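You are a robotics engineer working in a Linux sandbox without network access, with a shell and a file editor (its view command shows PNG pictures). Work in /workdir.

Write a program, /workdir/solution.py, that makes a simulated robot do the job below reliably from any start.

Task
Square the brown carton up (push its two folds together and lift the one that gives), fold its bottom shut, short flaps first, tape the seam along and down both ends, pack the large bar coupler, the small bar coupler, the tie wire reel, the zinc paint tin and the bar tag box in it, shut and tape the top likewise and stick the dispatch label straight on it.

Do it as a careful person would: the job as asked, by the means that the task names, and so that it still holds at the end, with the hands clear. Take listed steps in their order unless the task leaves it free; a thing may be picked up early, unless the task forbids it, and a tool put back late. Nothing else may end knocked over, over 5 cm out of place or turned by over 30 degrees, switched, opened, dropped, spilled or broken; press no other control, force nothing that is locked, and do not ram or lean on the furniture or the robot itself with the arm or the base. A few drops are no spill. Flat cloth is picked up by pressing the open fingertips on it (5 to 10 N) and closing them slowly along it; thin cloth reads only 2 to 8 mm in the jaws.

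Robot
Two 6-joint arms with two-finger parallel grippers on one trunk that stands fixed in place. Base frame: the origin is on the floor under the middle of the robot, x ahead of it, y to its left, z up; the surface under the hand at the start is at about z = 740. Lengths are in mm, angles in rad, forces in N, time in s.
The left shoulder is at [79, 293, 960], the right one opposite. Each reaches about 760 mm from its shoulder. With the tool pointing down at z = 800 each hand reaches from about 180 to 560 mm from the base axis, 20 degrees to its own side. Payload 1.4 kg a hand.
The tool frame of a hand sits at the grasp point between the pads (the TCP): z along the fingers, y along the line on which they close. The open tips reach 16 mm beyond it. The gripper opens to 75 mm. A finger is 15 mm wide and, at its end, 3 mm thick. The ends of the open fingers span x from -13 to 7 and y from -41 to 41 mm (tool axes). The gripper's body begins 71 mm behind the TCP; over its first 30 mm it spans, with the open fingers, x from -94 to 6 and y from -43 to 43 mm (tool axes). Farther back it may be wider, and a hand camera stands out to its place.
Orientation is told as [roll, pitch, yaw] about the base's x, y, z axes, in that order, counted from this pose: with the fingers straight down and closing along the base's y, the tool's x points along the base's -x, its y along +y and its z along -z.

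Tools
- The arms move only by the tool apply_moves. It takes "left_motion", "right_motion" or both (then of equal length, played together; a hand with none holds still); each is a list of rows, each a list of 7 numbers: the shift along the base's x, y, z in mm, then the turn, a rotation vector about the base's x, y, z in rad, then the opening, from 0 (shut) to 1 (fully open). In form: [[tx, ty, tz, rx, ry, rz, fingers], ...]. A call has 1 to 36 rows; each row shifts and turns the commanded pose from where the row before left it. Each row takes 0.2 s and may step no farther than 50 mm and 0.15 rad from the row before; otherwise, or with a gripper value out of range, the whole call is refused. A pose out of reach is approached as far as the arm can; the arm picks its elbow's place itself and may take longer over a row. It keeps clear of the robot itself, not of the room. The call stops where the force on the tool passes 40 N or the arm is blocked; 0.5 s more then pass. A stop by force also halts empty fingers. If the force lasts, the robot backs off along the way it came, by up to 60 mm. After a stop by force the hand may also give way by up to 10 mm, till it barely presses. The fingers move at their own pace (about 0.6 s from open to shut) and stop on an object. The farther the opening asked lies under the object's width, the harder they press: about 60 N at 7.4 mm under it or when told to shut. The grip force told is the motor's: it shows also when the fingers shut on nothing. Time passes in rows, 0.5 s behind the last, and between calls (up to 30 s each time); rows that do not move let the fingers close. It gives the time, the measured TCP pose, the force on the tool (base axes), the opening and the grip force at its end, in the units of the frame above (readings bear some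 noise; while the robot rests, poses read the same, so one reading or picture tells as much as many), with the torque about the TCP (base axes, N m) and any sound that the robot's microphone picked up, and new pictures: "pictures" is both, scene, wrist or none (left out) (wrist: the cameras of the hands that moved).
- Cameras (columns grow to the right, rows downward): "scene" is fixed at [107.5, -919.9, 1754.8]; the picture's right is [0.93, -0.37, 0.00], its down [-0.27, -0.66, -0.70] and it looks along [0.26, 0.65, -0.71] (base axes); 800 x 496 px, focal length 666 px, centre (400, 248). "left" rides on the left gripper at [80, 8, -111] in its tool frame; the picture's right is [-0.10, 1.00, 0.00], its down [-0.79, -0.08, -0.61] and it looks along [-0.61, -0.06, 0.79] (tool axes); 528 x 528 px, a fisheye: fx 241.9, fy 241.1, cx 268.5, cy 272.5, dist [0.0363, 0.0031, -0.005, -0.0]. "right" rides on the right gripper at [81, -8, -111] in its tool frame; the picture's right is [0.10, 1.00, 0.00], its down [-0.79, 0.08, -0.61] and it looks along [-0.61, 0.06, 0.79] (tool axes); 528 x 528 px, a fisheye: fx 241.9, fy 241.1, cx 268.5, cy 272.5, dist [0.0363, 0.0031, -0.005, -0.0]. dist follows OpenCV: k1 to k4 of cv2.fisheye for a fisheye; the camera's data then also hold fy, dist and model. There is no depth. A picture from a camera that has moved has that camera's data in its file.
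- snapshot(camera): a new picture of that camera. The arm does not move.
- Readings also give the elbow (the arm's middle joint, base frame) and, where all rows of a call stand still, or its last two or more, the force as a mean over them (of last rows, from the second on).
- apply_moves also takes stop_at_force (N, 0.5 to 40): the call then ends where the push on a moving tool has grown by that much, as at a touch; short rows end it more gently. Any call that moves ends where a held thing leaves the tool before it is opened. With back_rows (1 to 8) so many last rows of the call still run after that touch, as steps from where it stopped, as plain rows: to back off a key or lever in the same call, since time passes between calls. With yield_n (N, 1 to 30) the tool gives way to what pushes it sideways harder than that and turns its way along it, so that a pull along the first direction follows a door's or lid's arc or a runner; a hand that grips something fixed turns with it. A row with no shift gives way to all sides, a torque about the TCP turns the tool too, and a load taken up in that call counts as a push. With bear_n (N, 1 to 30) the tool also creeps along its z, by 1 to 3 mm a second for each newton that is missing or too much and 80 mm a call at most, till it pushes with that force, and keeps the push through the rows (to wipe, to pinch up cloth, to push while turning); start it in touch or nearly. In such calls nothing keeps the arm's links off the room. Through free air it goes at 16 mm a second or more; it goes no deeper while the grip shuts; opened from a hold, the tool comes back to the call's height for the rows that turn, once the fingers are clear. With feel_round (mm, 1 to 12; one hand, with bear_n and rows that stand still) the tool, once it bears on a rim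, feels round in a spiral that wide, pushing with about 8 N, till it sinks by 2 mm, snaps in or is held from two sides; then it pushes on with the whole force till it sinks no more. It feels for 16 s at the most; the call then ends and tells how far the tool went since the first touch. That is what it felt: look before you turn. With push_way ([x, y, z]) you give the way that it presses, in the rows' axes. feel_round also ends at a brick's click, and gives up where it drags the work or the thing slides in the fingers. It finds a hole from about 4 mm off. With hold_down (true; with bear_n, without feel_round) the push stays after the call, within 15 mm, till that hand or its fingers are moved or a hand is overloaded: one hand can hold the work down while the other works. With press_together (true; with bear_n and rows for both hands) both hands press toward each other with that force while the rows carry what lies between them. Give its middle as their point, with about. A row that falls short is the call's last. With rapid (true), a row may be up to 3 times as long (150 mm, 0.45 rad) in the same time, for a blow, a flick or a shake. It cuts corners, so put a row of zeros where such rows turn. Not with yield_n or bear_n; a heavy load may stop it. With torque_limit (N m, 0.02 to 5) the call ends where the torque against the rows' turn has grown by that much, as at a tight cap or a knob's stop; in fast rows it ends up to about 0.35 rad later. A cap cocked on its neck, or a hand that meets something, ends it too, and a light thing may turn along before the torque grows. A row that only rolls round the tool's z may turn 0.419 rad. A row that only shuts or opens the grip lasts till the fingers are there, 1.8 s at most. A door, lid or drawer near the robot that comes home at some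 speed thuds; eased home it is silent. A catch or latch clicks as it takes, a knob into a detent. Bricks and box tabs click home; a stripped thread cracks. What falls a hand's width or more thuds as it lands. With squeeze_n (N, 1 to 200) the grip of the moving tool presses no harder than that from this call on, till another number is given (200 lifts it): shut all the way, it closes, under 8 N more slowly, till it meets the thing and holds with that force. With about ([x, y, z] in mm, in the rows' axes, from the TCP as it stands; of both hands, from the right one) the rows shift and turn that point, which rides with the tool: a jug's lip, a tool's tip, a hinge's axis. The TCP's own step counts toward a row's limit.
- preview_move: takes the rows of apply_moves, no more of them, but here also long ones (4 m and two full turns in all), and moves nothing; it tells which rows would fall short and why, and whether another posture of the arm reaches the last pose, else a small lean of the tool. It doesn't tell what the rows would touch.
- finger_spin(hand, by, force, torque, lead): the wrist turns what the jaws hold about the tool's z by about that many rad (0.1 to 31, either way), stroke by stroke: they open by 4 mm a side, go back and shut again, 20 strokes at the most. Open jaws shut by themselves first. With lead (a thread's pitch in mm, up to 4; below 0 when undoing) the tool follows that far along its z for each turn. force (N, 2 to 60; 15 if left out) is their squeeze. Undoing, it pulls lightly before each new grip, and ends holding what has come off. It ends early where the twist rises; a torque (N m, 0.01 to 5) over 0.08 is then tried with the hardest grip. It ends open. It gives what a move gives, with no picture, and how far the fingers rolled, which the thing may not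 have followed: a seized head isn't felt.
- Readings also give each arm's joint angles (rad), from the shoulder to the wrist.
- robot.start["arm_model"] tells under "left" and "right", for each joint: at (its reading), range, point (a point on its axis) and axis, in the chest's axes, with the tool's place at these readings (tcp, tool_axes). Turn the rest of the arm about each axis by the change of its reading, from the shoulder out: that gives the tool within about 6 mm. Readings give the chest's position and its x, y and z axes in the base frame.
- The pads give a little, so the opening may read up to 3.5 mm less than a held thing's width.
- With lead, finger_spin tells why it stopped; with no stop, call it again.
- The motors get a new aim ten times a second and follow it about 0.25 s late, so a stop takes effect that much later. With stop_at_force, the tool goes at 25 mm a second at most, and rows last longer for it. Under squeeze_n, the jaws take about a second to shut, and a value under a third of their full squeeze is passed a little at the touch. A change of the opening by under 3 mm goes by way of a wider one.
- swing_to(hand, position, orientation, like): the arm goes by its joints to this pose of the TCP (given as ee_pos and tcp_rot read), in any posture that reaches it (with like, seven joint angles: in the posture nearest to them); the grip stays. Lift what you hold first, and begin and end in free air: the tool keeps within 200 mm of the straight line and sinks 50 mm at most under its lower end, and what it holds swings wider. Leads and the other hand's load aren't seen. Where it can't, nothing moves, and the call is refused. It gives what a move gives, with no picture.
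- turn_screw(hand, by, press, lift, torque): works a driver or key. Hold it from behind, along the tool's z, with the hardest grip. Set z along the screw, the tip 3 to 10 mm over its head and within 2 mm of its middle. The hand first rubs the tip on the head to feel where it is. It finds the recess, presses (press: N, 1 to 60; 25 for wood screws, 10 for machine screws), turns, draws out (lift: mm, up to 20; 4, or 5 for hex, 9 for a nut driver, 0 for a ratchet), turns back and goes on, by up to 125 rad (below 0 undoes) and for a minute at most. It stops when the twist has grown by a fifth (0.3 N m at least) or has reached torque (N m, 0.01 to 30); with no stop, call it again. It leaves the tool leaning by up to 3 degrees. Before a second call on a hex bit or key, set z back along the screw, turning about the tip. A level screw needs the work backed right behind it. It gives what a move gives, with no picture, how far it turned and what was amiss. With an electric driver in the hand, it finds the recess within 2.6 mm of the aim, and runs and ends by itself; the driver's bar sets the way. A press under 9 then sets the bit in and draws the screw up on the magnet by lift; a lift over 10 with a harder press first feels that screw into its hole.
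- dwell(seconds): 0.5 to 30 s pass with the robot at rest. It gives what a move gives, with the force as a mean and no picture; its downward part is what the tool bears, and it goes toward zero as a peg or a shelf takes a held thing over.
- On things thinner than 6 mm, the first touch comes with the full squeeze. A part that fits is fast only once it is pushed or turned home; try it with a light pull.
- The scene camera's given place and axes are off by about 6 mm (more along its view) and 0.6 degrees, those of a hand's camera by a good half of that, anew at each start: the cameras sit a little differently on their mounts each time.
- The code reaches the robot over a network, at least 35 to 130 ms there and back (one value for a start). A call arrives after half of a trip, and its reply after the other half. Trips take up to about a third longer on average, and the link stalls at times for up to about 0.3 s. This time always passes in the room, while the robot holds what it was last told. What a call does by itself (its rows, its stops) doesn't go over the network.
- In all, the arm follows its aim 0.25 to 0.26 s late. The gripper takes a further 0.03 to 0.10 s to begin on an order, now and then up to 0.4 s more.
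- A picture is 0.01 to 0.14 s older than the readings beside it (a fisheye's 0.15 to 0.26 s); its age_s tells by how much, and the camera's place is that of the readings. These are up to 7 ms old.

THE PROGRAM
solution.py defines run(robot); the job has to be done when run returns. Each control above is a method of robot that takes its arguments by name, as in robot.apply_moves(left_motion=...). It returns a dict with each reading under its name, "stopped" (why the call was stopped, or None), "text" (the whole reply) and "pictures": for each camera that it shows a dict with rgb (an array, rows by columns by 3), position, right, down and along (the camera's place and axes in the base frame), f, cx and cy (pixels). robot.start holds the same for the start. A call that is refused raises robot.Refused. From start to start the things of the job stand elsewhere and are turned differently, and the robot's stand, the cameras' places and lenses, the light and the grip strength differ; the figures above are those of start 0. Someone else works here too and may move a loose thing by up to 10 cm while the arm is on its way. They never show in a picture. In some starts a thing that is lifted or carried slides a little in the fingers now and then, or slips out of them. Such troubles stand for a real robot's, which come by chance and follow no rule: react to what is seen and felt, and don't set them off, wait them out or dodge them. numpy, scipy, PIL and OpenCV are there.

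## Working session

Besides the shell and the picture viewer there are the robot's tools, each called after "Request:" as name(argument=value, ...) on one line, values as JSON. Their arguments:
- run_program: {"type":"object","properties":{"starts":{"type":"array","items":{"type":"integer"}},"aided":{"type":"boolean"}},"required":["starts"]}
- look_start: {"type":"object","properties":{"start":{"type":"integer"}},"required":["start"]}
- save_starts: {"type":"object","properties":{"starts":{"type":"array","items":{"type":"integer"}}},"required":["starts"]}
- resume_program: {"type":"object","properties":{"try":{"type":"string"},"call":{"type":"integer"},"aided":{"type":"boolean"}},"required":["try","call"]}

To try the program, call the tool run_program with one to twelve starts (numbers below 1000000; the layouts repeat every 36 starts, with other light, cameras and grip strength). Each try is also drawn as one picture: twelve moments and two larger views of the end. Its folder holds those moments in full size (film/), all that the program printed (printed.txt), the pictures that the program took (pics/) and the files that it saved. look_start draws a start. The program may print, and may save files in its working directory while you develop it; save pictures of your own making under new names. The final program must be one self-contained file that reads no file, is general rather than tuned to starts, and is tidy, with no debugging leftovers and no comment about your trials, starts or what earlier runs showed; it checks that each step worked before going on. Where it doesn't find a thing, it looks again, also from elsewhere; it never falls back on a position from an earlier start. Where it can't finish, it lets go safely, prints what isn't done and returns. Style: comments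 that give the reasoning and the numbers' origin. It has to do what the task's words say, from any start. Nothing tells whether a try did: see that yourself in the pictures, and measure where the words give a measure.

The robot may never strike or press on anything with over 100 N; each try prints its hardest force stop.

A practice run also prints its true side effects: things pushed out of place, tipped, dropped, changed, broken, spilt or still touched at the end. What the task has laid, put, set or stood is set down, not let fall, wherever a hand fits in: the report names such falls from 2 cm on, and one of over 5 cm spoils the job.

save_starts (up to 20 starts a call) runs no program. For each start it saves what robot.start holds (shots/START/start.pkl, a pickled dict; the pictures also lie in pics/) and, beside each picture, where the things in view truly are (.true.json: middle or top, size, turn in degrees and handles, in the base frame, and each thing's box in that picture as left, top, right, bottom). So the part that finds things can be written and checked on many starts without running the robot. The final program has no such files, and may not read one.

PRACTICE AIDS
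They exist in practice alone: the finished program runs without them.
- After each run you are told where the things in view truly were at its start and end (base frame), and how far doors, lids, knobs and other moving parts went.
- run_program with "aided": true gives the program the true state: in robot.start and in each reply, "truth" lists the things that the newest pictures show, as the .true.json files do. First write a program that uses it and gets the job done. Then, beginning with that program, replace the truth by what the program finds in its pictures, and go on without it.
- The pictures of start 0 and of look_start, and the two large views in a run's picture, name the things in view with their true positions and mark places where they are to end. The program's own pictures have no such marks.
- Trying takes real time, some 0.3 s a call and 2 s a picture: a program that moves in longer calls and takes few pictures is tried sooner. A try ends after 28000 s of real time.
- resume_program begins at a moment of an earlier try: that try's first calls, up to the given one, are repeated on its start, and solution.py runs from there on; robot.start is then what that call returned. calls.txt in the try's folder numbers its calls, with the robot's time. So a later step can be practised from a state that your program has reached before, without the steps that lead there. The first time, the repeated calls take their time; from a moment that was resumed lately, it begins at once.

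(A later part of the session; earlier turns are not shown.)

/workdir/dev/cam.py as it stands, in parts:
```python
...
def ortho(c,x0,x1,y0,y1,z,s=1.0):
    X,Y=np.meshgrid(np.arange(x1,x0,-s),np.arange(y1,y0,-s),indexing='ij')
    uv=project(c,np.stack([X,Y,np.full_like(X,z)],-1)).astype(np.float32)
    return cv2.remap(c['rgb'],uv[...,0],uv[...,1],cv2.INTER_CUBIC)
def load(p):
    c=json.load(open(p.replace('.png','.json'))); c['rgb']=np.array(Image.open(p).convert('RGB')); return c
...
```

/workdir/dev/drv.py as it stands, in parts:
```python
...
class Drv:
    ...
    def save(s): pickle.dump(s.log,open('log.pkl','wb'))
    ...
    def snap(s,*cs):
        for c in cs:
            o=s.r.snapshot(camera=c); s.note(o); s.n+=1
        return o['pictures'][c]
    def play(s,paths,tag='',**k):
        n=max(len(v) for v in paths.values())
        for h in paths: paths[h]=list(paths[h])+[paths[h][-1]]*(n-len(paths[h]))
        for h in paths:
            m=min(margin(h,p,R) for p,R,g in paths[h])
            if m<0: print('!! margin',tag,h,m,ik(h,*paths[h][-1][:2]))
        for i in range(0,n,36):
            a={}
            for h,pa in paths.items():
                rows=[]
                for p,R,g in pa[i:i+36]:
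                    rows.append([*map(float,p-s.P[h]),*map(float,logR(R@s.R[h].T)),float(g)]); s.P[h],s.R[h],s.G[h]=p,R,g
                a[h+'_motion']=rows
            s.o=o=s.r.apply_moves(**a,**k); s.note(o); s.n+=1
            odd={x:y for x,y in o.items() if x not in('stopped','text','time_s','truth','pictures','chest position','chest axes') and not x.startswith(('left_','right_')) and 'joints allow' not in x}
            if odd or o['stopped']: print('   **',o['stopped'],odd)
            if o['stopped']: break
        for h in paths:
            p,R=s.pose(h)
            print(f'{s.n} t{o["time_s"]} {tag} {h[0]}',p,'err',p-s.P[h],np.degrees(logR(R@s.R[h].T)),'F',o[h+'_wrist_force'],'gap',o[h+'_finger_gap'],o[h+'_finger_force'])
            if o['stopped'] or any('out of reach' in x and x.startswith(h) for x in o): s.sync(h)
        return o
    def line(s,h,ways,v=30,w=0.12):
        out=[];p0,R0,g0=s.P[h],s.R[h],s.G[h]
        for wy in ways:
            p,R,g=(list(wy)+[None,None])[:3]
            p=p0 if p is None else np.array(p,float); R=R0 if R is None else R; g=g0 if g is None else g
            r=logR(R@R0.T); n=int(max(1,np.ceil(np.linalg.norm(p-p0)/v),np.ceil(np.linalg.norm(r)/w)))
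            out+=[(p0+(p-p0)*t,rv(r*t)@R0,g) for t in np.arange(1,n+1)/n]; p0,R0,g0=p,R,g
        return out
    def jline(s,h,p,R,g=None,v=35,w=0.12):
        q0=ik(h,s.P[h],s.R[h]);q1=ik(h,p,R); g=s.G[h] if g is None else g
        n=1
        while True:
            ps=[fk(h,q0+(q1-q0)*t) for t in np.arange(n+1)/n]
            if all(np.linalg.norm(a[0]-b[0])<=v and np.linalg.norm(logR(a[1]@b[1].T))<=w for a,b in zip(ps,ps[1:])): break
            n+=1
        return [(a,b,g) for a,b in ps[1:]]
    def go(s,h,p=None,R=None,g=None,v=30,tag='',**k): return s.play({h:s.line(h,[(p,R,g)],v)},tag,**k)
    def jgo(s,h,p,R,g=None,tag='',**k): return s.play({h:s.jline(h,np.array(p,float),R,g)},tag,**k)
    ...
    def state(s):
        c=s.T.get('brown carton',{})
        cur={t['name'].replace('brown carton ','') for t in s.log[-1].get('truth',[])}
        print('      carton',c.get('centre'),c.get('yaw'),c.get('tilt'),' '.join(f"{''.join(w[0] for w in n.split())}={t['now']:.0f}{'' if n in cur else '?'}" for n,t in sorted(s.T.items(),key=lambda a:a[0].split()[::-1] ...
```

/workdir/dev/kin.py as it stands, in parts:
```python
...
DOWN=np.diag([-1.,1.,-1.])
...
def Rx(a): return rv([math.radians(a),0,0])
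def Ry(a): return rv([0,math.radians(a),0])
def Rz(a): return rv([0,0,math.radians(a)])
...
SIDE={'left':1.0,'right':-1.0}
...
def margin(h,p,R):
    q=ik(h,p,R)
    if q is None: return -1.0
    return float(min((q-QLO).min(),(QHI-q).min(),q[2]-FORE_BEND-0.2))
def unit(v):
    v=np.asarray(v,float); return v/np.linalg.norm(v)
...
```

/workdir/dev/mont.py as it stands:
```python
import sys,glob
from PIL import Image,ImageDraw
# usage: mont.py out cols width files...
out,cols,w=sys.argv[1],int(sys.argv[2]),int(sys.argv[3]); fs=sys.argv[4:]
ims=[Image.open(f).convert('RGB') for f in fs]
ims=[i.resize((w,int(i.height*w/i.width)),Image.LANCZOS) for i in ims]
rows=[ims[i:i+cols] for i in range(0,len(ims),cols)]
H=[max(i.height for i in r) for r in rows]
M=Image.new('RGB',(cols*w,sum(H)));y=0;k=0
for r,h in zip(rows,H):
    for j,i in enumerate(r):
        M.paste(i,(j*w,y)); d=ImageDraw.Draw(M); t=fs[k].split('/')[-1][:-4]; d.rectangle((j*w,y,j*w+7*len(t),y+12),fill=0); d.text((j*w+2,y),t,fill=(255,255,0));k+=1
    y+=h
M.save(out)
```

Request:
run_program(starts=[4], aided=true)

```text
start 4: the program ran to its end; ended at 36 s after 22 calls; force stops 0; side effects: none; picture: runs/004_start4/film.png
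truly, at the start (base frame, mm): brown carton middle [460.0, -145.0, 742.0], turned -90.0 degrees; large bar coupler middle [297.0, 89.0, 756.0], turned -177.0 degrees; brown carton inside top [415.0, -145.0, 828.0], turned -90.0 degrees; small bar coupler middle [340.0, 220.0, 753.0], turned -120.0 degrees; tie wire reel middle [488.0, 22.0, 755.0], turned 95.0 degrees; zinc paint tin middle [362.0, 138.0, 760.0], turned 86.0 degrees; bar tag box middle [444.0, 137.0, 755.0], turned 88.0 degrees; dispatch label middle [605.0, 70.0, 815.0], turned -90.0 degrees; brown carton left bottom flap middle [370.0, -110.0, 749.0], turned to 0.0 degrees (shut 90.0, open 0.0); brown carton front bottom flap middle [366.0, -145.0, 742.0], turned to 0.0 degrees (shut 90.0, open 0.0); brown carton left wall middle [460.0, -110.0, 749.0], turned to 2.0 degrees (shut 90.0, open 0.0); label feeder middle [631.0, 70.0, 777.0], turned -90.0 degrees; brown carton back bottom flap middle [366.0, -315.0, 752.0], turned to 0.0 degrees (shut 90.0, open 0.0); brown carton left top flap middle [550.0, -110.0, 749.0], turned to 0.0 degrees (shut 90.0, open 0.0); brown carton back wall middle [460.0, -315.0, 752.0], turned to 178.0 degrees (shut 90.0, open 0.0); brown carton front top flap middle [554.0, -145.0, 742.0], turned to 0.0 degrees (shut 90.0, open 0.0)
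truly, at the end (base frame, mm): brown carton middle [460.0, -145.0, 742.0], turned -90.0 degrees; large bar coupler middle [297.0, 89.0, 756.0], turned -177.0 degrees; brown carton inside top [415.0, -145.0, 828.0], turned -90.0 degrees; small bar coupler middle [340.0, 220.0, 753.0], turned -120.0 degrees; tie wire reel middle [488.0, 22.0, 755.0], turned 95.0 degrees; zinc paint tin middle [362.0, 138.0, 760.0], turned 86.0 degrees; bar tag box middle [444.0, 137.0, 755.0], turned 88.0 degrees; dispatch label middle [605.0, 70.0, 815.0], turned -90.0 degrees; leaflet middle [829.0, -250.0, 873.0], turned -90.0 degrees; brown carton back top flap middle [554.0, -315.0, 752.0], turned to 0.0 degrees (shut 90.0, open 0.0); brown carton left bottom flap middle [370.0, -110.0, 749.0], turned to 0.0 degrees (shut 90.0, open 0.0); brown carton left wall middle [460.0, -110.0, 749.0], turned to 2.0 degrees (shut 90.0, open 0.0); brown carton front top flap middle [554.0, -145.0, 742.0], turned to 0.0 degrees (shut 90.0, open 0.0); label feeder middle [631.0, 70.0, 777.0], turned -90.0 degrees; brown carton front bottom flap middle [366.0, -145.0, 742.0], turned to 0.0 degrees (shut 90.0, open 0.0); brown carton left top flap middle [550.0, -110.0, 749.0], turned to 0.0 degrees (shut 90.0, open 0.0)
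truly, parts that move: brown carton left bottom flap turns from 90 (shut) to 0 (open) degrees: 0 at the start, 0 to 0 on the way, 0 at the end; brown carton front bottom flap turns from 90 (shut) to 0 (open) degrees: 0 at the start, 0 to 0 on the way, 0 at the end; brown carton left wall turns from 90 (shut) to 0 (open) degrees: 2 at the start, 2 to 2 on the way, 2 at the end; brown carton back bottom flap turns from 90 (shut) to 0 (open) degrees: 0 at the start, 0 to 0 on the way, 0 at the end; brown carton left top flap turns from 90 (shut) to 0 (open) degrees: 0 at the start, 0 to 0 on the way, 0 at the end; brown carton back wall turns from 90 (shut) to 0 (open) degrees: 178 at the start, 178 to 178 on the way, 178 at the end; brown carton front top flap turns from 90 (shut) to 0 (open) degrees: 0 at the start, 0 to 0 on the way, 0 at the end; brown carton back top flap turns from 90 (shut) to 0 (open) degrees: 0 at the start, 0 to 0 on the way, 0 at the end
1 t4.4  r [ 430.1 -555.4  899.8] err [ 0.1  4.6 -0.2] [-0.1  0.1 -0.2] F [-3.0, 1.0, 0.0] gap 75.0 0.0
{'name': 'red tape gun', 'centre': [504.0, -571.0, 769.0], 'size': [307.0, 125.0, 58.0], 'yaw': 10.0, 'tilt': 0, 'foot_top_z': [740.0, 798.0], 'handles': [[415.0, -604.0, 769.0]]}
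3 t8.1  l [400.4  60.5 928.5] err [ 0.4  0.5 -1.5] [0.4 0.6 0.5] F [0.6, -0.2, -0.7] gap 75.0 0.0
4 t11.7  r [420.4 -78.7 861.7] err [0.4 1.3 1.7] [0.4 0.  0.1] F [1.5, 1.2, -0.1] gap 75.0 0.1
6 t14.8  r [ 420.5 -111.5  858. ] err [ 0.5 -1.5 -2. ] [-0.1  0.2 -0.3] F [0.9, 1.3, -0.1] gap 75.0 0.1
8 t16.2  r [ 420.3 -111.   859.5] err [ 0.3 -1.  -0.5] [ 0.   0.2 -0.1] F [1.8, -0.2, -0.1] gap 0.0 42.7
11 t21.6  r [ 580.9 -520.3  832.9] err [ 0.9 -0.3  2.9] [ 0.  -0.3  0.4] F [3.3, -1.4, 0.1] gap 75.0 0.0
13 t23.3  r [ 650.2 -560.   831.1] err [0.2 0.  1.1] [-0.1  0.   0. ] F [4.0, -1.4, -0.5] gap 75.0 0.0
15 t25.5  r [ 639.9 -618.4  827.5] err [-0.1  1.6 -2.5] [ 0.2  0.2 -0.1] F [2.9, -1.7, 0.5] gap 75.0 0.1
17 t28.3  r [ 501.8 -636.3  826.5] err [ 1.8  3.7 -3.5] [0.5 0.1 0.3] F [2.3, -2.5, 0.3] gap 75.0 0.0
19 t32.6  r [ 500.9 -638.3  827.9] err [ 0.9  1.7 -2.1] [0.3 0.1 0.3] F [-1.0, 0.9, 0.2] gap 75.0 0.1
21 t35.9  r [ 699.8 -302.4  921.9] err [-0.2 -2.4 -8.1] [ 0.1  1.1 -0.3] F [0.5, 0.4, -0.5] gap 75.0 0.0
{'name': 'red tape gun', 'centre': [496.0, -570.0, 769.0], 'size': [307.0, 125.0, 58.0], 'yaw': 7.0, 'tilt': 0, 'foot_top_z': [740.0, 798.0], 'handles': [[405.0, -599.0, 769.0]]}
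dict_keys(['brown carton', 'large bar coupler', 'inside', 'small bar coupler', 'tie wire reel', 'zinc paint tin', 'bar tag box', 'dispatch label', 'left bottom flap', 'front bottom flap', 'left wall', 'label feeder', 'back bottom flap', 'left top flap', 'back wall', 'front top flap', 'red tape gun', 'back top flap', 'right wall', 'right bottom flap', 'right top flap', 'leaflet'])
```

```bash
cd /workdir/runs/004_start4/pics; ls *.png; python3 /workdir/dev/mont.py /workdir/tmp/a.png 3 640 $(ls *.png | tail -n 10 | grep -v 011_r| head -9)
```

```text
000_left.png
000_right.png
000_scene.png
002_right.png
006_left.png
009_left.png
011_left.png
012_right.png
015_right.png
017_right.png
019_right.png
022_right.png
024_right.png
027_right.png
```

View /workdir/tmp/a.png

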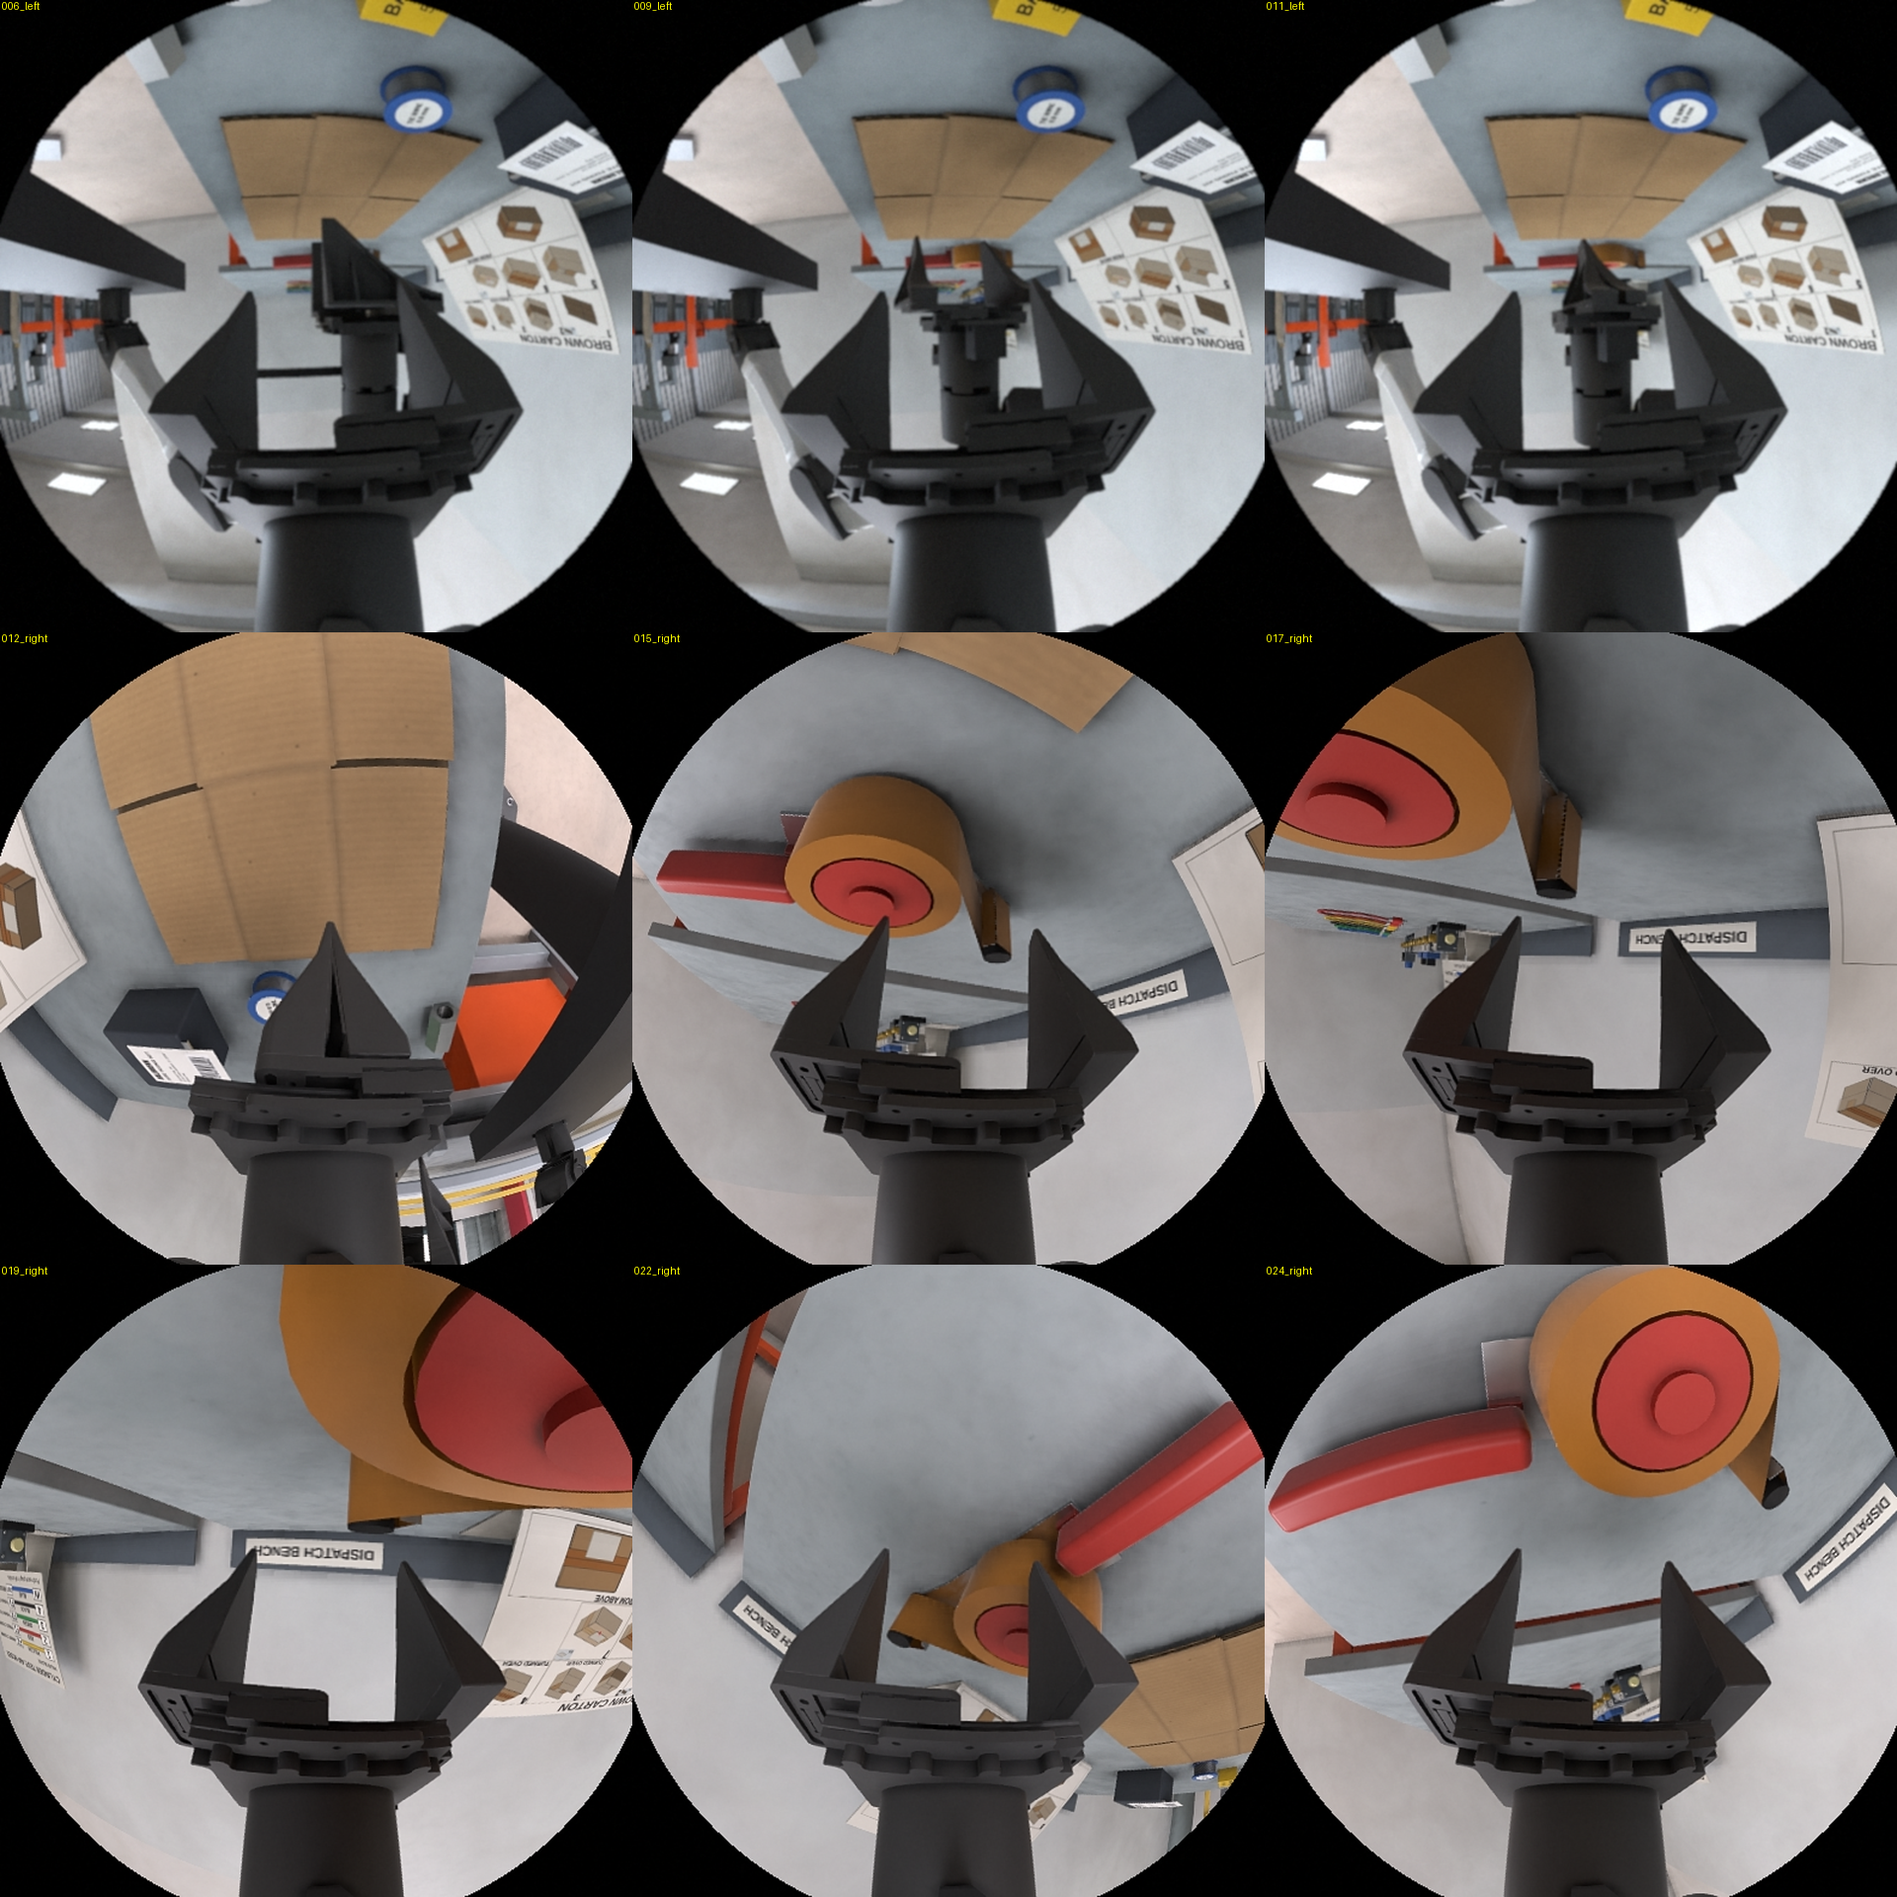

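```bash
cd /workdir; python3 -c "
import sys; sys.path.insert(0,'dev')
from cam import *
a=Image.open('runs/004_start4/pics/017_right.png').crop((190,100,300,240)).resize((550,700),Image.LANCZOS)
a=Image.fromarray((255*(np.array(a)/255.)**0.6).astype(np.uint8))
c=load('runs/004_start4/pics/002_right.png')
o=ortho(c,330,680,-660,-490,797,0.5)
c=load('shots/4/pics/000_scene.png')
o2=ortho(c,330,680,-660,-490,797,0.5)
o3=ortho(load('shots/0/pics/000_scene.png'),330,680,-600,-430,742,0.5)
b=Image.open('shots/0/pics/000_scene.png').crop((570,390,650,470)).resize((500,700),Image.LANCZOS)
Image.fromarray(np.hstack([np.array(a),o,o2,o3,np.array(b)])).save('tmp/a.png')
"
```

```text
(no output)
```

View /workdir/tmp/a.png

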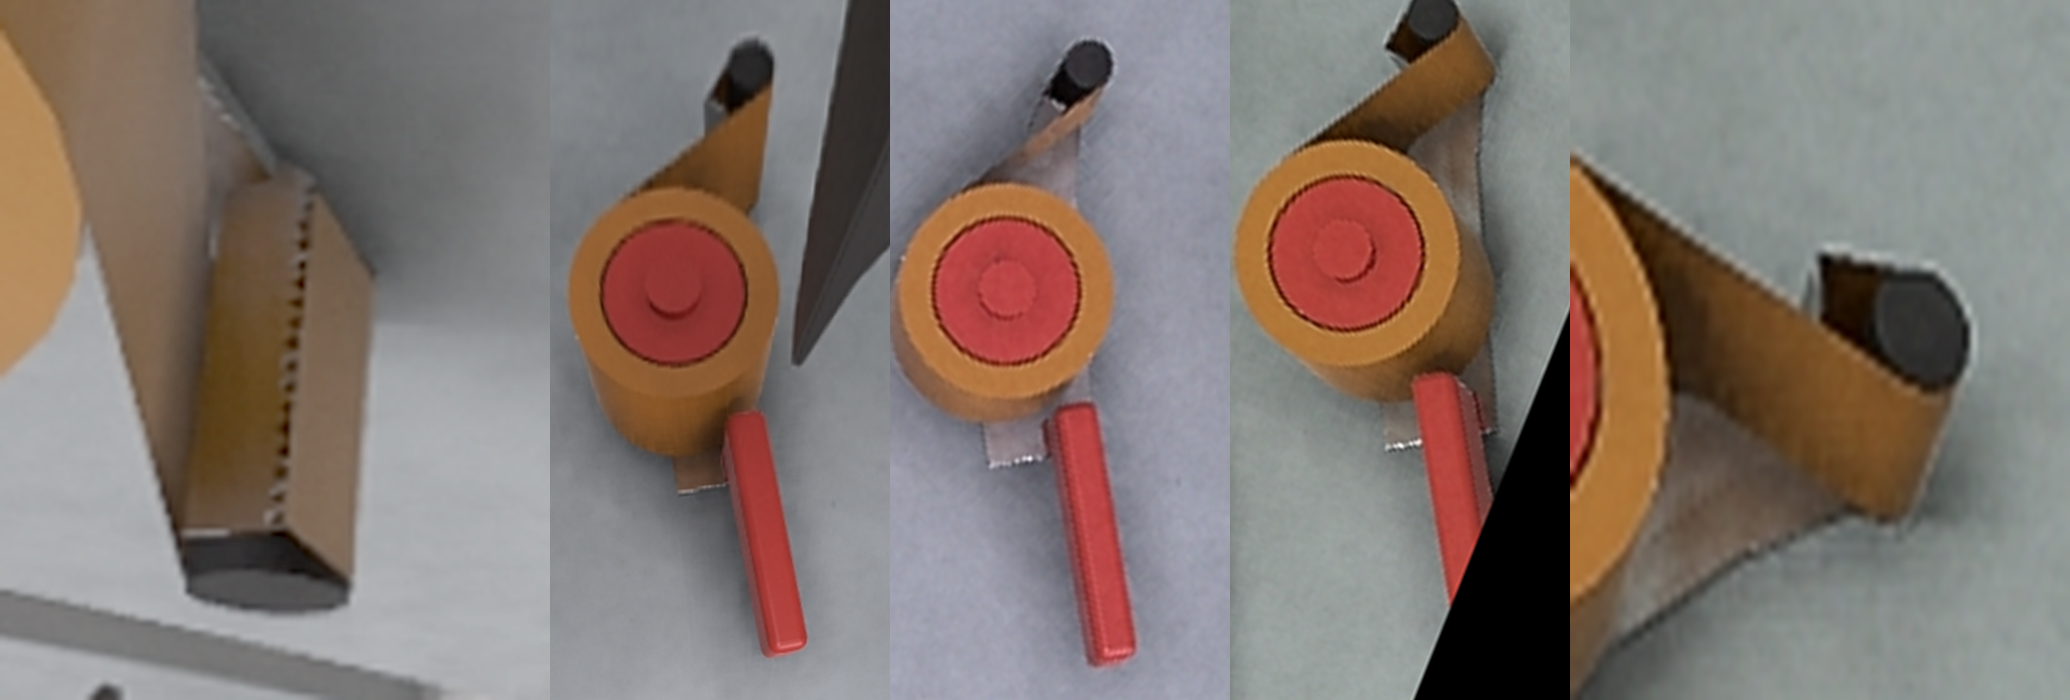

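```bash
cd /workdir; cat > dev/p3.py <<'E'
def run(robot):
    d=Drv(robot)
    RL=Rx(-40)@DOWN; RR=Rx(45)@DOWN
    def tl(p): return np.array(p,float)-RL@[-3,0,16]
    def tr(p,R=RR): return np.array(p,float)-R@[-3,-39,16]
    d.play({'left':d.jline('left',tl([425,-15,830]),RL,0),'right':d.jline('right',tr([440,-450,830]),RR,1)})
    d.play({'left':d.line('left',[(tl([425,-15,760]),)]),'right':d.line('right',[(tr([440,-450,760]),)])})
    d.go('left',tl([425,-15,725]),stop_at_force=4,v=5); print(d.P['left']+RL@[-3,0,16])
    d.go('right',tr([440,-450,725]),stop_at_force=4,v=5); z=(d.P['right']+RR@[-3,-39,16])[2]; print(z)
    d.snap('left','right','scene'); d.state()
    d.go('right',tr([440,-420,z+1]),v=5); d.state()
    d.go('right',tr([440,-414,z+1]),v=5); d.snap('left','right'); d.state()
    a0=0
    for a1 in (10,30,60,90,75,105,80,120,85):
        ways=[]
        for a in np.linspace(a0,a1,int(abs(a1-a0)/4)+2)[1:]:
            r=156-min(a,30)/30*8; R=Rx(45+min(a,60)/60*10)@DOWN
            ways.append((tr([440,-258-r*math.cos(math.radians(a)),z+1+r*math.sin(math.radians(a))],R),R))
        d.play({'right':d.line('right',ways)},tag=f'a{a1}'); a0=a1
        if a1 in(30,90,120,85): d.snap('left','scene')
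        d.state()
    robot.dwell(seconds=20); d.snap('scene'); d.state()
    d.save()
E
cat dev/kin.py dev/drv.py dev/p3.py > solution.py
```

```text
(no output)
```

Request:
run_program(starts=[4], aided=true)

```text
start 4: the program ran to its end; ended at 51 s after 30 calls; force stops 0; side effects: wk carton right is still touched; wk carton right top is still touched; picture: runs/005_start4/film.png
truly, at the start (base frame, mm): brown carton middle [460.0, -145.0, 742.0], turned -90.0 degrees; large bar coupler middle [297.0, 89.0, 756.0], turned -177.0 degrees; brown carton inside top [415.0, -145.0, 828.0], turned -90.0 degrees; small bar coupler middle [340.0, 220.0, 753.0], turned -120.0 degrees; tie wire reel middle [488.0, 22.0, 755.0], turned 95.0 degrees; zinc paint tin middle [362.0, 138.0, 760.0], turned 86.0 degrees; bar tag box middle [444.0, 137.0, 755.0], turned 88.0 degrees; dispatch label middle [605.0, 70.0, 815.0], turned -90.0 degrees; brown carton left bottom flap middle [370.0, -110.0, 749.0], turned to 0.0 degrees (shut 90.0, open 0.0); brown carton front bottom flap middle [366.0, -145.0, 742.0], turned to 0.0 degrees (shut 90.0, open 0.0); brown carton left wall middle [460.0, -110.0, 749.0], turned to 2.0 degrees (shut 90.0, open 0.0); label feeder middle [631.0, 70.0, 777.0], turned -90.0 degrees; brown carton back bottom flap middle [366.0, -315.0, 752.0], turned to 0.0 degrees (shut 90.0, open 0.0); brown carton left top flap middle [550.0, -110.0, 749.0], turned to 0.0 degrees (shut 90.0, open 0.0); brown carton back wall middle [460.0, -315.0, 752.0], turned to 178.0 degrees (shut 90.0, open 0.0); brown carton front top flap middle [554.0, -145.0, 742.0], turned to 0.0 degrees (shut 90.0, open 0.0)
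truly, at the end (base frame, mm): brown carton middle [480.0, -17.0, 786.0], turned -102.0 degrees; large bar coupler middle [297.0, 89.0, 756.0], turned -177.0 degrees; brown carton inside top [443.0, 23.0, 866.0], turned -102.0 degrees; small bar coupler middle [340.0, 220.0, 753.0], turned -120.0 degrees; tie wire reel middle [508.0, 128.0, 755.0], turned 105.0 degrees; zinc paint tin middle [361.0, 152.0, 760.0], turned 96.0 degrees; bar tag box middle [451.0, 152.0, 755.0], turned 82.0 degrees; dispatch label middle [626.0, 133.0, 815.0], turned -103.0 degrees; brown carton left bottom flap middle [399.0, 36.0, 779.0], turned to 0.2 degrees (shut 90.0, open 0.0); brown carton right wall middle [440.0, -203.0, 864.0], turned to 2.3 degrees (shut 90.0, open 0.0); brown carton front bottom flap middle [388.0, 2.0, 786.0], turned to 0.2 degrees (shut 90.0, open 0.0); brown carton back wall middle [448.0, -168.0, 858.0], turned to 177.7 degrees (shut 90.0, open 0.0); brown carton left wall middle [487.0, 18.0, 780.0], turned to 2.3 degrees (shut 90.0, open 0.0); brown carton right top flap middle [528.0, -221.0, 864.0], turned to 0.5 degrees (shut 90.0, open 0.0); brown carton right bottom flap middle [352.0, -184.0, 864.0], turned to -0.1 degrees (shut 90.0, open 0.0); brown carton back top flap middle [539.0, -187.0, 858.0], turned to -0.2 degrees (shut 90.0, open 0.0)
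truly, parts that move: brown carton left bottom flap turns from 90 (shut) to 0 (open) degrees: 0 at the start, 0 to 0.2 on the way, 0.2 at the end; brown carton front bottom flap turns from 90 (shut) to 0 (open) degrees: 0 at the start, -0.1 to 0.2 on the way, 0.2 at the end; brown carton left wall turns from 90 (shut) to 0 (open) degrees: 2 at the start, 2 to 2.3 on the way, 2.3 at the end; brown carton back bottom flap turns from 90 (shut) to 0 (open) degrees: 0 at the start, 0 to 0.1 on the way, 0.1 at the end; brown carton left top flap turns from 90 (shut) to 0 (open) degrees: 0 at the start, 0 to 1.3 on the way, 1.3 at the end; brown carton back wall turns from 90 (shut) to 0 (open) degrees: 178 at the start, 177.7 to 178 on the way, 177.7 at the end; brown carton front top flap turns from 90 (shut) to 0 (open) degrees: 0 at the start, -1 to 0 on the way, -1 at the end; brown carton back top flap turns from 90 (shut) to 0 (open) degrees: 0 at the start, -0.2 to 0 on the way, -0.2 at the end
0, -127.0, 743.0] -92.0 1 bbf=0 fbf=-0 lbf=0 rbf=0? btf=0 ftf=0? ltf=0? bw=178 lw=2 rw=2?
!! margin a30 right -0.010173146040485914 [-0.4  1.1  1.   1.5  0.8 -0.6]
13 t16.2 a30 r [ 435.4 -378.4  831.6] err [-1.6 -5.  -8.6] [-1.5 -0.2  0.5] F [0.8, -1.5, -1.1] gap 75.0 0.1
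      carton [464.0, -109.0, 755.0] -93.0 7 bbf=0 fbf=-0 lbf=0 rbf=0? btf=0 ftf=0? ltf=0 bw=178 lw=2 rw=2?
!! margin a60 right -0.056219683332096926 [-0.4  1.   1.1  1.6  0.7 -0.6]
   ** None {'right hand out of reach, approached as far as the arm can': 'row 1 (row 1: joint 4 at its end (1 is at the shoulder); short by 10.0 mm and 0.017 rad)'}
16 t17.3 a60 r [ 435.3 -378.3  831.5] err [ -1.7 -55.6 -63.8] [-6.5 -0.3  0.5] F [1.3, -1.1, -0.5] gap 75.0 0.1
      carton [464.0, -109.0, 756.0] -93.0 7 bbf=0 fbf=-0 lbf=0 rbf=0? btf=0 ftf=0? ltf=0 bw=178 lw=2 rw=2?
!! margin a90 right -0.026314033117307956 [-0.2  0.8  1.3  1.3  0.6 -0.3]
   ** None {'right hand out of reach, approached as far as the arm can': 'row 3 (row 3: joint 4 at its end (1 is at the shoulder); short by 22.0 mm and 0.035 rad)'}
17 t18.5 a90 r [ 433.5 -353.2  865.7] err [  -3.5 -104.5  -49.4] [-4.4  0.1 -0.6] F [-0.2, -3.8, 1.2] gap 75.0 0.1
      carton [463.0, -97.0, 767.0] -94.0 12 bbf=0 fbf=-0 lbf=0 rbf=0? btf=0 ftf=0? ltf=0 bw=178 lw=2 rw=2?
20 t20.7 a75 r [ 435.4 -273.2  913.9] err [-1.6 13.8  3.8] [0.8 0.8 0.3] F [-1.1, 0.8, -0.4] gap 75.0 0.1
      carton [466.0, -80.0, 791.0] -99.0 24 bbf=0 fbf=-0 lbf=0 rbf=0? btf=-0 ftf=0? ltf=1 bw=178 lw=2 rw=2?
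21 t22.9 a105 r [ 448.2 -247.3  934.6] err [ 11.2 -36.9  24.5] [-3.  -1.8 -6.1] F [-7.6, -20.6, 11.4] gap 75.0 0.4
      carton [467.0, -75.0, 800.0] -99.0 29 bbf=0 fbf=-0 lbf=0 rbf=0? btf=-0 ftf=-1 ltf=1 bw=178 lw=2 rw=2?
22 t24.9 a80 r [ 433.5 -268.   916.7] err [-3.5  6.4  3.8] [-0.4  1.3  0. ] F [-1.3, -3.8, 1.3] gap 75.0 0.1
      carton [465.0, -78.0, 792.0] -99.0 25 bbf=0 fbf=-0 lbf=0 rbf=0? btf=-0 ftf=-1 ltf=1 bw=178 lw=2 rw=2?
23 t27.7 a120 r [ 437.5 -192.9  908.7] err [  0.5 -18.2  13.4] [-2.6  2.3 -4.1] F [-7.8, -16.8, 8.1] gap 75.0 0.4
      carton [479.0, -7.0, 791.0] -103.0 24 bbf=0 fbf=-0 lbf=0 rbf=-0 btf=-0 ftf=-1? ltf=1 bw=178 lw=2 rw=2?
26 t30.4 a85 r [ 436.3 -248.2  917.9] err [-0.7 13.4  3.3] [1.  0.2 0.3] F [-0.7, 0.4, -0.9] gap 75.0 0.0
      carton [479.0, -17.0, 786.0] -102.0 21 bbf=0 fbf=0 lbf=0 rbf=-0 btf=-0 ftf=-1? ltf=1? bw=178 lw=2 rw=2
      carton [480.0, -17.0, 786.0] -102.0 22 bbf=0 fbf=0 lbf=0 rbf=-0 btf=-0 ftf=-1? ltf=1? bw=178 lw=2 rw=2
```

```bash
cd /workdir/runs/005_start4; head -20 printed.txt; cd pics;  python3 /workdir/dev/mont.py /workdir/tmp/a.png 3 560 $(ls *.png | tail -n +4 | head -9)
```

```text
!! margin  right -0.32661999097892136 [-0.5  1.3  0.5  1.9  0.9 -0.7]
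   ** None {'right hand out of reach, approached as far as the arm can': 'row 4 (row 4: joint 4 at its end (1 is at the shoulder); short by 19.0 mm and 0.035 rad)'}
1 t1.4  l [404.8  76.8 893.5] err [-17.2  81.5  51.2] [19.8 -1.2  2.3] F [-2.8, 1.2, 0.1] gap 0.0 42.0
1 t1.4  r [ 326.7 -131.3  998.2] err [-110.3  302.4  129.3] [-39.3   7.    4.8] F [0.1, 0.5, 0.4] gap 75.0 0.2
2 t4.6  l [405.1  76.2 826.7] err [-16.9  80.9  54.4] [19.8 -1.2  2.3] F [-0.1, -0.1, -0.6] gap 0.0 42.4
2 t4.6  r [ 436.2 -432.7  799.7] err [-0.8  1.   0.8] [ 0.3 -0.   0. ] F [-2.5, 1.3, 0.4] gap 75.0 0.1
3 t6.6  l [404.8  76.2 790.8] err [-17.2  80.9  53.5] [19.8 -1.2  2.3] F [-0.8, 0.3, 0.4] gap 0.0 42.2
[425. -15. 725.]
4 t8.6  r [ 438.7 -432.2  767.6] err [1.7 1.5 3.7] [0.3 0.1 0.1] F [-0.5, 0.3, 0.4] gap 75.0 0.0
725.0
      carton [460.0, -145.0, 742.0] -90.0 0 bbf=0 fbf=0? lbf=0 rbf=-0 btf=0 ftf=0? ltf=0? bw=178 lw=2 rw=2
8 t10.9  r [ 434.6 -407.3  764.1] err [-2.4 -3.6 -0.8] [0.2 0.9 0. ] F [0.9, -0.9, 0.6] gap 75.0 0.1
      carton [463.0, -139.0, 746.0] -91.0 2 bbf=0 fbf=0? lbf=0 rbf=0 btf=0 ftf=0? ltf=0? bw=178 lw=2 rw=2
9 t12.0  r [ 435.  -400.6  764.3] err [-2.  -2.9 -0.6] [0.1 0.9 0. ] F [1.6, -2.0, 1.5] gap 75.0 0.1
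      carton [463.0, -137.0, 746.0] -92.0 2 bbf=0 fbf=-0 lbf=0 rbf=0? btf=0 ftf=0? ltf=0? bw=178 lw=2 rw=2?
12 t14.4 a10 r [ 435.6 -397.5  787.9] err [-1.4 -3.6 -4.1] [-0.7  0.5  0.1] F [-2.1, 1.0, -0.8] gap 75.0 0.1
      carton [463.0, -127.0, 743.0] -92.0 1 bbf=0 fbf=-0 lbf=0 rbf=0? btf=0 ftf=0? ltf=0? bw=178 lw=2 rw=2?
!! margin a30 right -0.010173146040485914 [-0.4  1.1  1.   1.5  0.8 -0.6]
13 t16.2 a30 r [ 435.4 -378.4  831.6] err [-1.6 -5.  -8.6] [-1.5 -0.2  0.5] F [0.8, -1.5, -1.1] gap 75.0 0.1
      carton [464.0, -109.0, 755.0] -93.0 7 bbf=0 fbf=-0 lbf=0 rbf=0? btf=0 ftf=0? ltf=0 bw=178 lw=2 rw=2?
```

View /workdir/tmp/a.png

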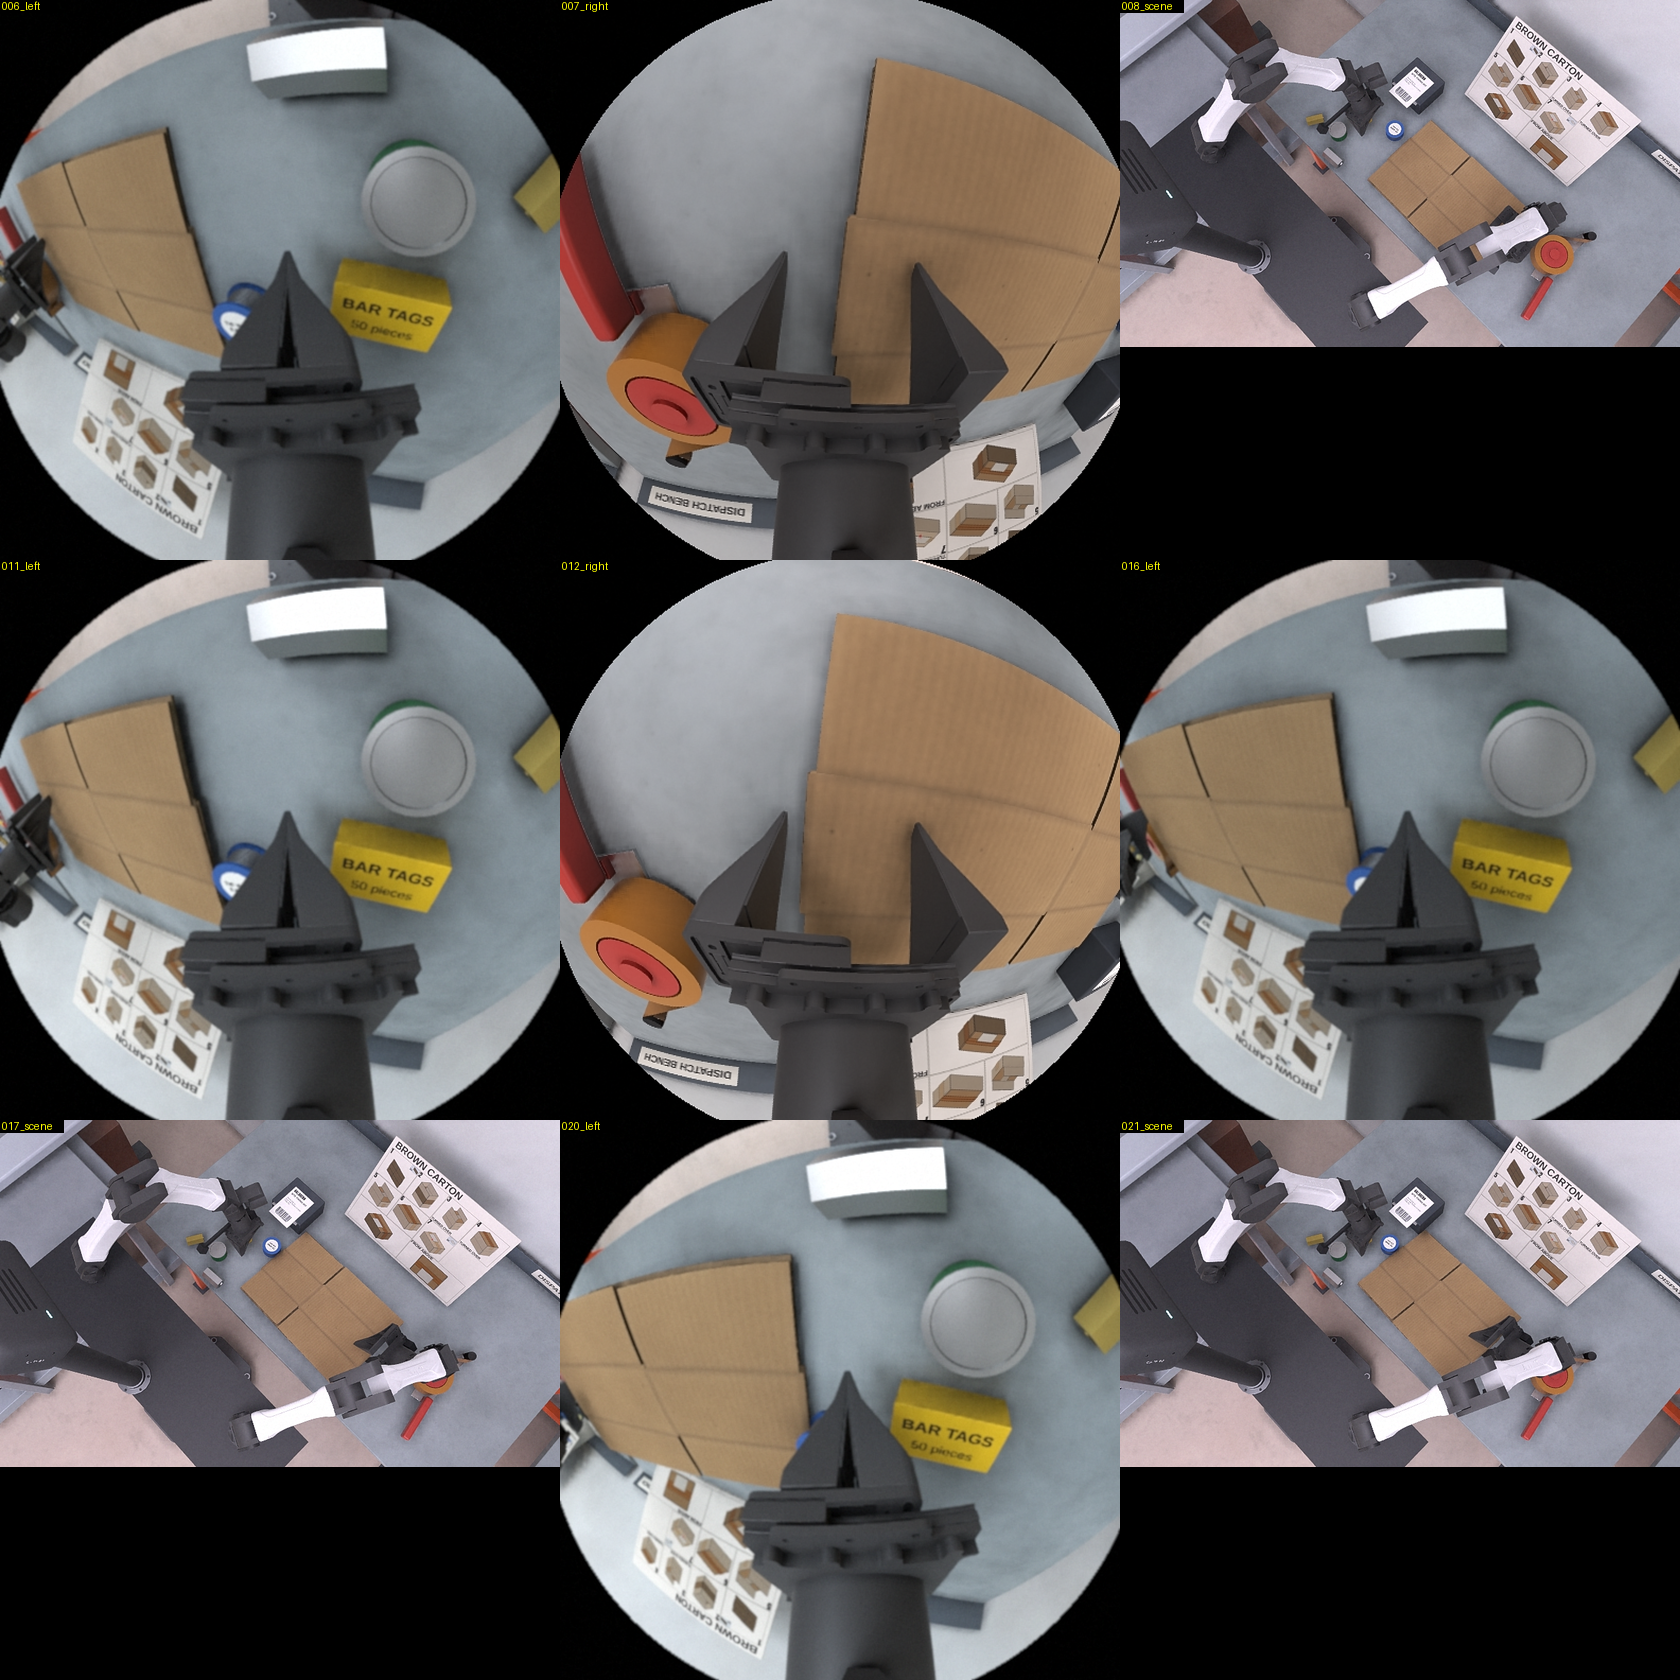

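```bash
cd /workdir; sed -i "s/if o\['stopped'\] or any('out of reach' in x and x.startswith(h) for x in o): s.sync(h)/if o['stopped'] or any('out of reach' in x for x in o): s.sync(h)/" dev/drv.py
cat > dev/p4.py <<'E'
def run(robot):
    d=Drv(robot); rng=np.random.default_rng(1)
    d.snap('scene')
    c=np.array(d.T['left wall']['pivot'])
    park={'left':([260,380,950],Rz(10)@DOWN),'right':([260,-520,950],Rz(-40)@DOWN)}
    d.jgo('left',*park['left'])
    for h in('right','left'):
        n=0
        while n<22:
            p=np.array([c[0],c[1],0])+[rng.uniform(-150,120),rng.uniform(-200,250),rng.uniform(850,1020)]
            az=math.degrees(math.atan2(p[1]-300*SIDE[h],p[0]-60))
            R=Rz(az)@Ry(-rng.uniform(-10,65))@Rx(rng.uniform(-45,45))@Rz(rng.uniform(-100,100))@DOWN
            if margin(h,p,R)<0.1: continue
            cam=p+R@[80,0,-111]; al=R@[-0.61,0,0.79]
            v=R.T@unit(c-cam)
            if unit(c-cam)@al<0.78 or v[0]<-0.5: continue
            pa=d.jline(h,p,R,1)
            if min(min(a[2],(a+b@[80,0,-111])[2],(a+b@[-94,0,-71])[2]) for a,b,g in pa)<(850 if h=='right' else 870): continue
            d.play({h:pa+pa[-1:]},pictures='wrist'); n+=1
        d.jgo(h,*park[h])
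    d.snap('scene')
    d.save()
E
cat dev/kin.py dev/drv.py dev/p4.py > solution.py
```

```text
(no output)
```

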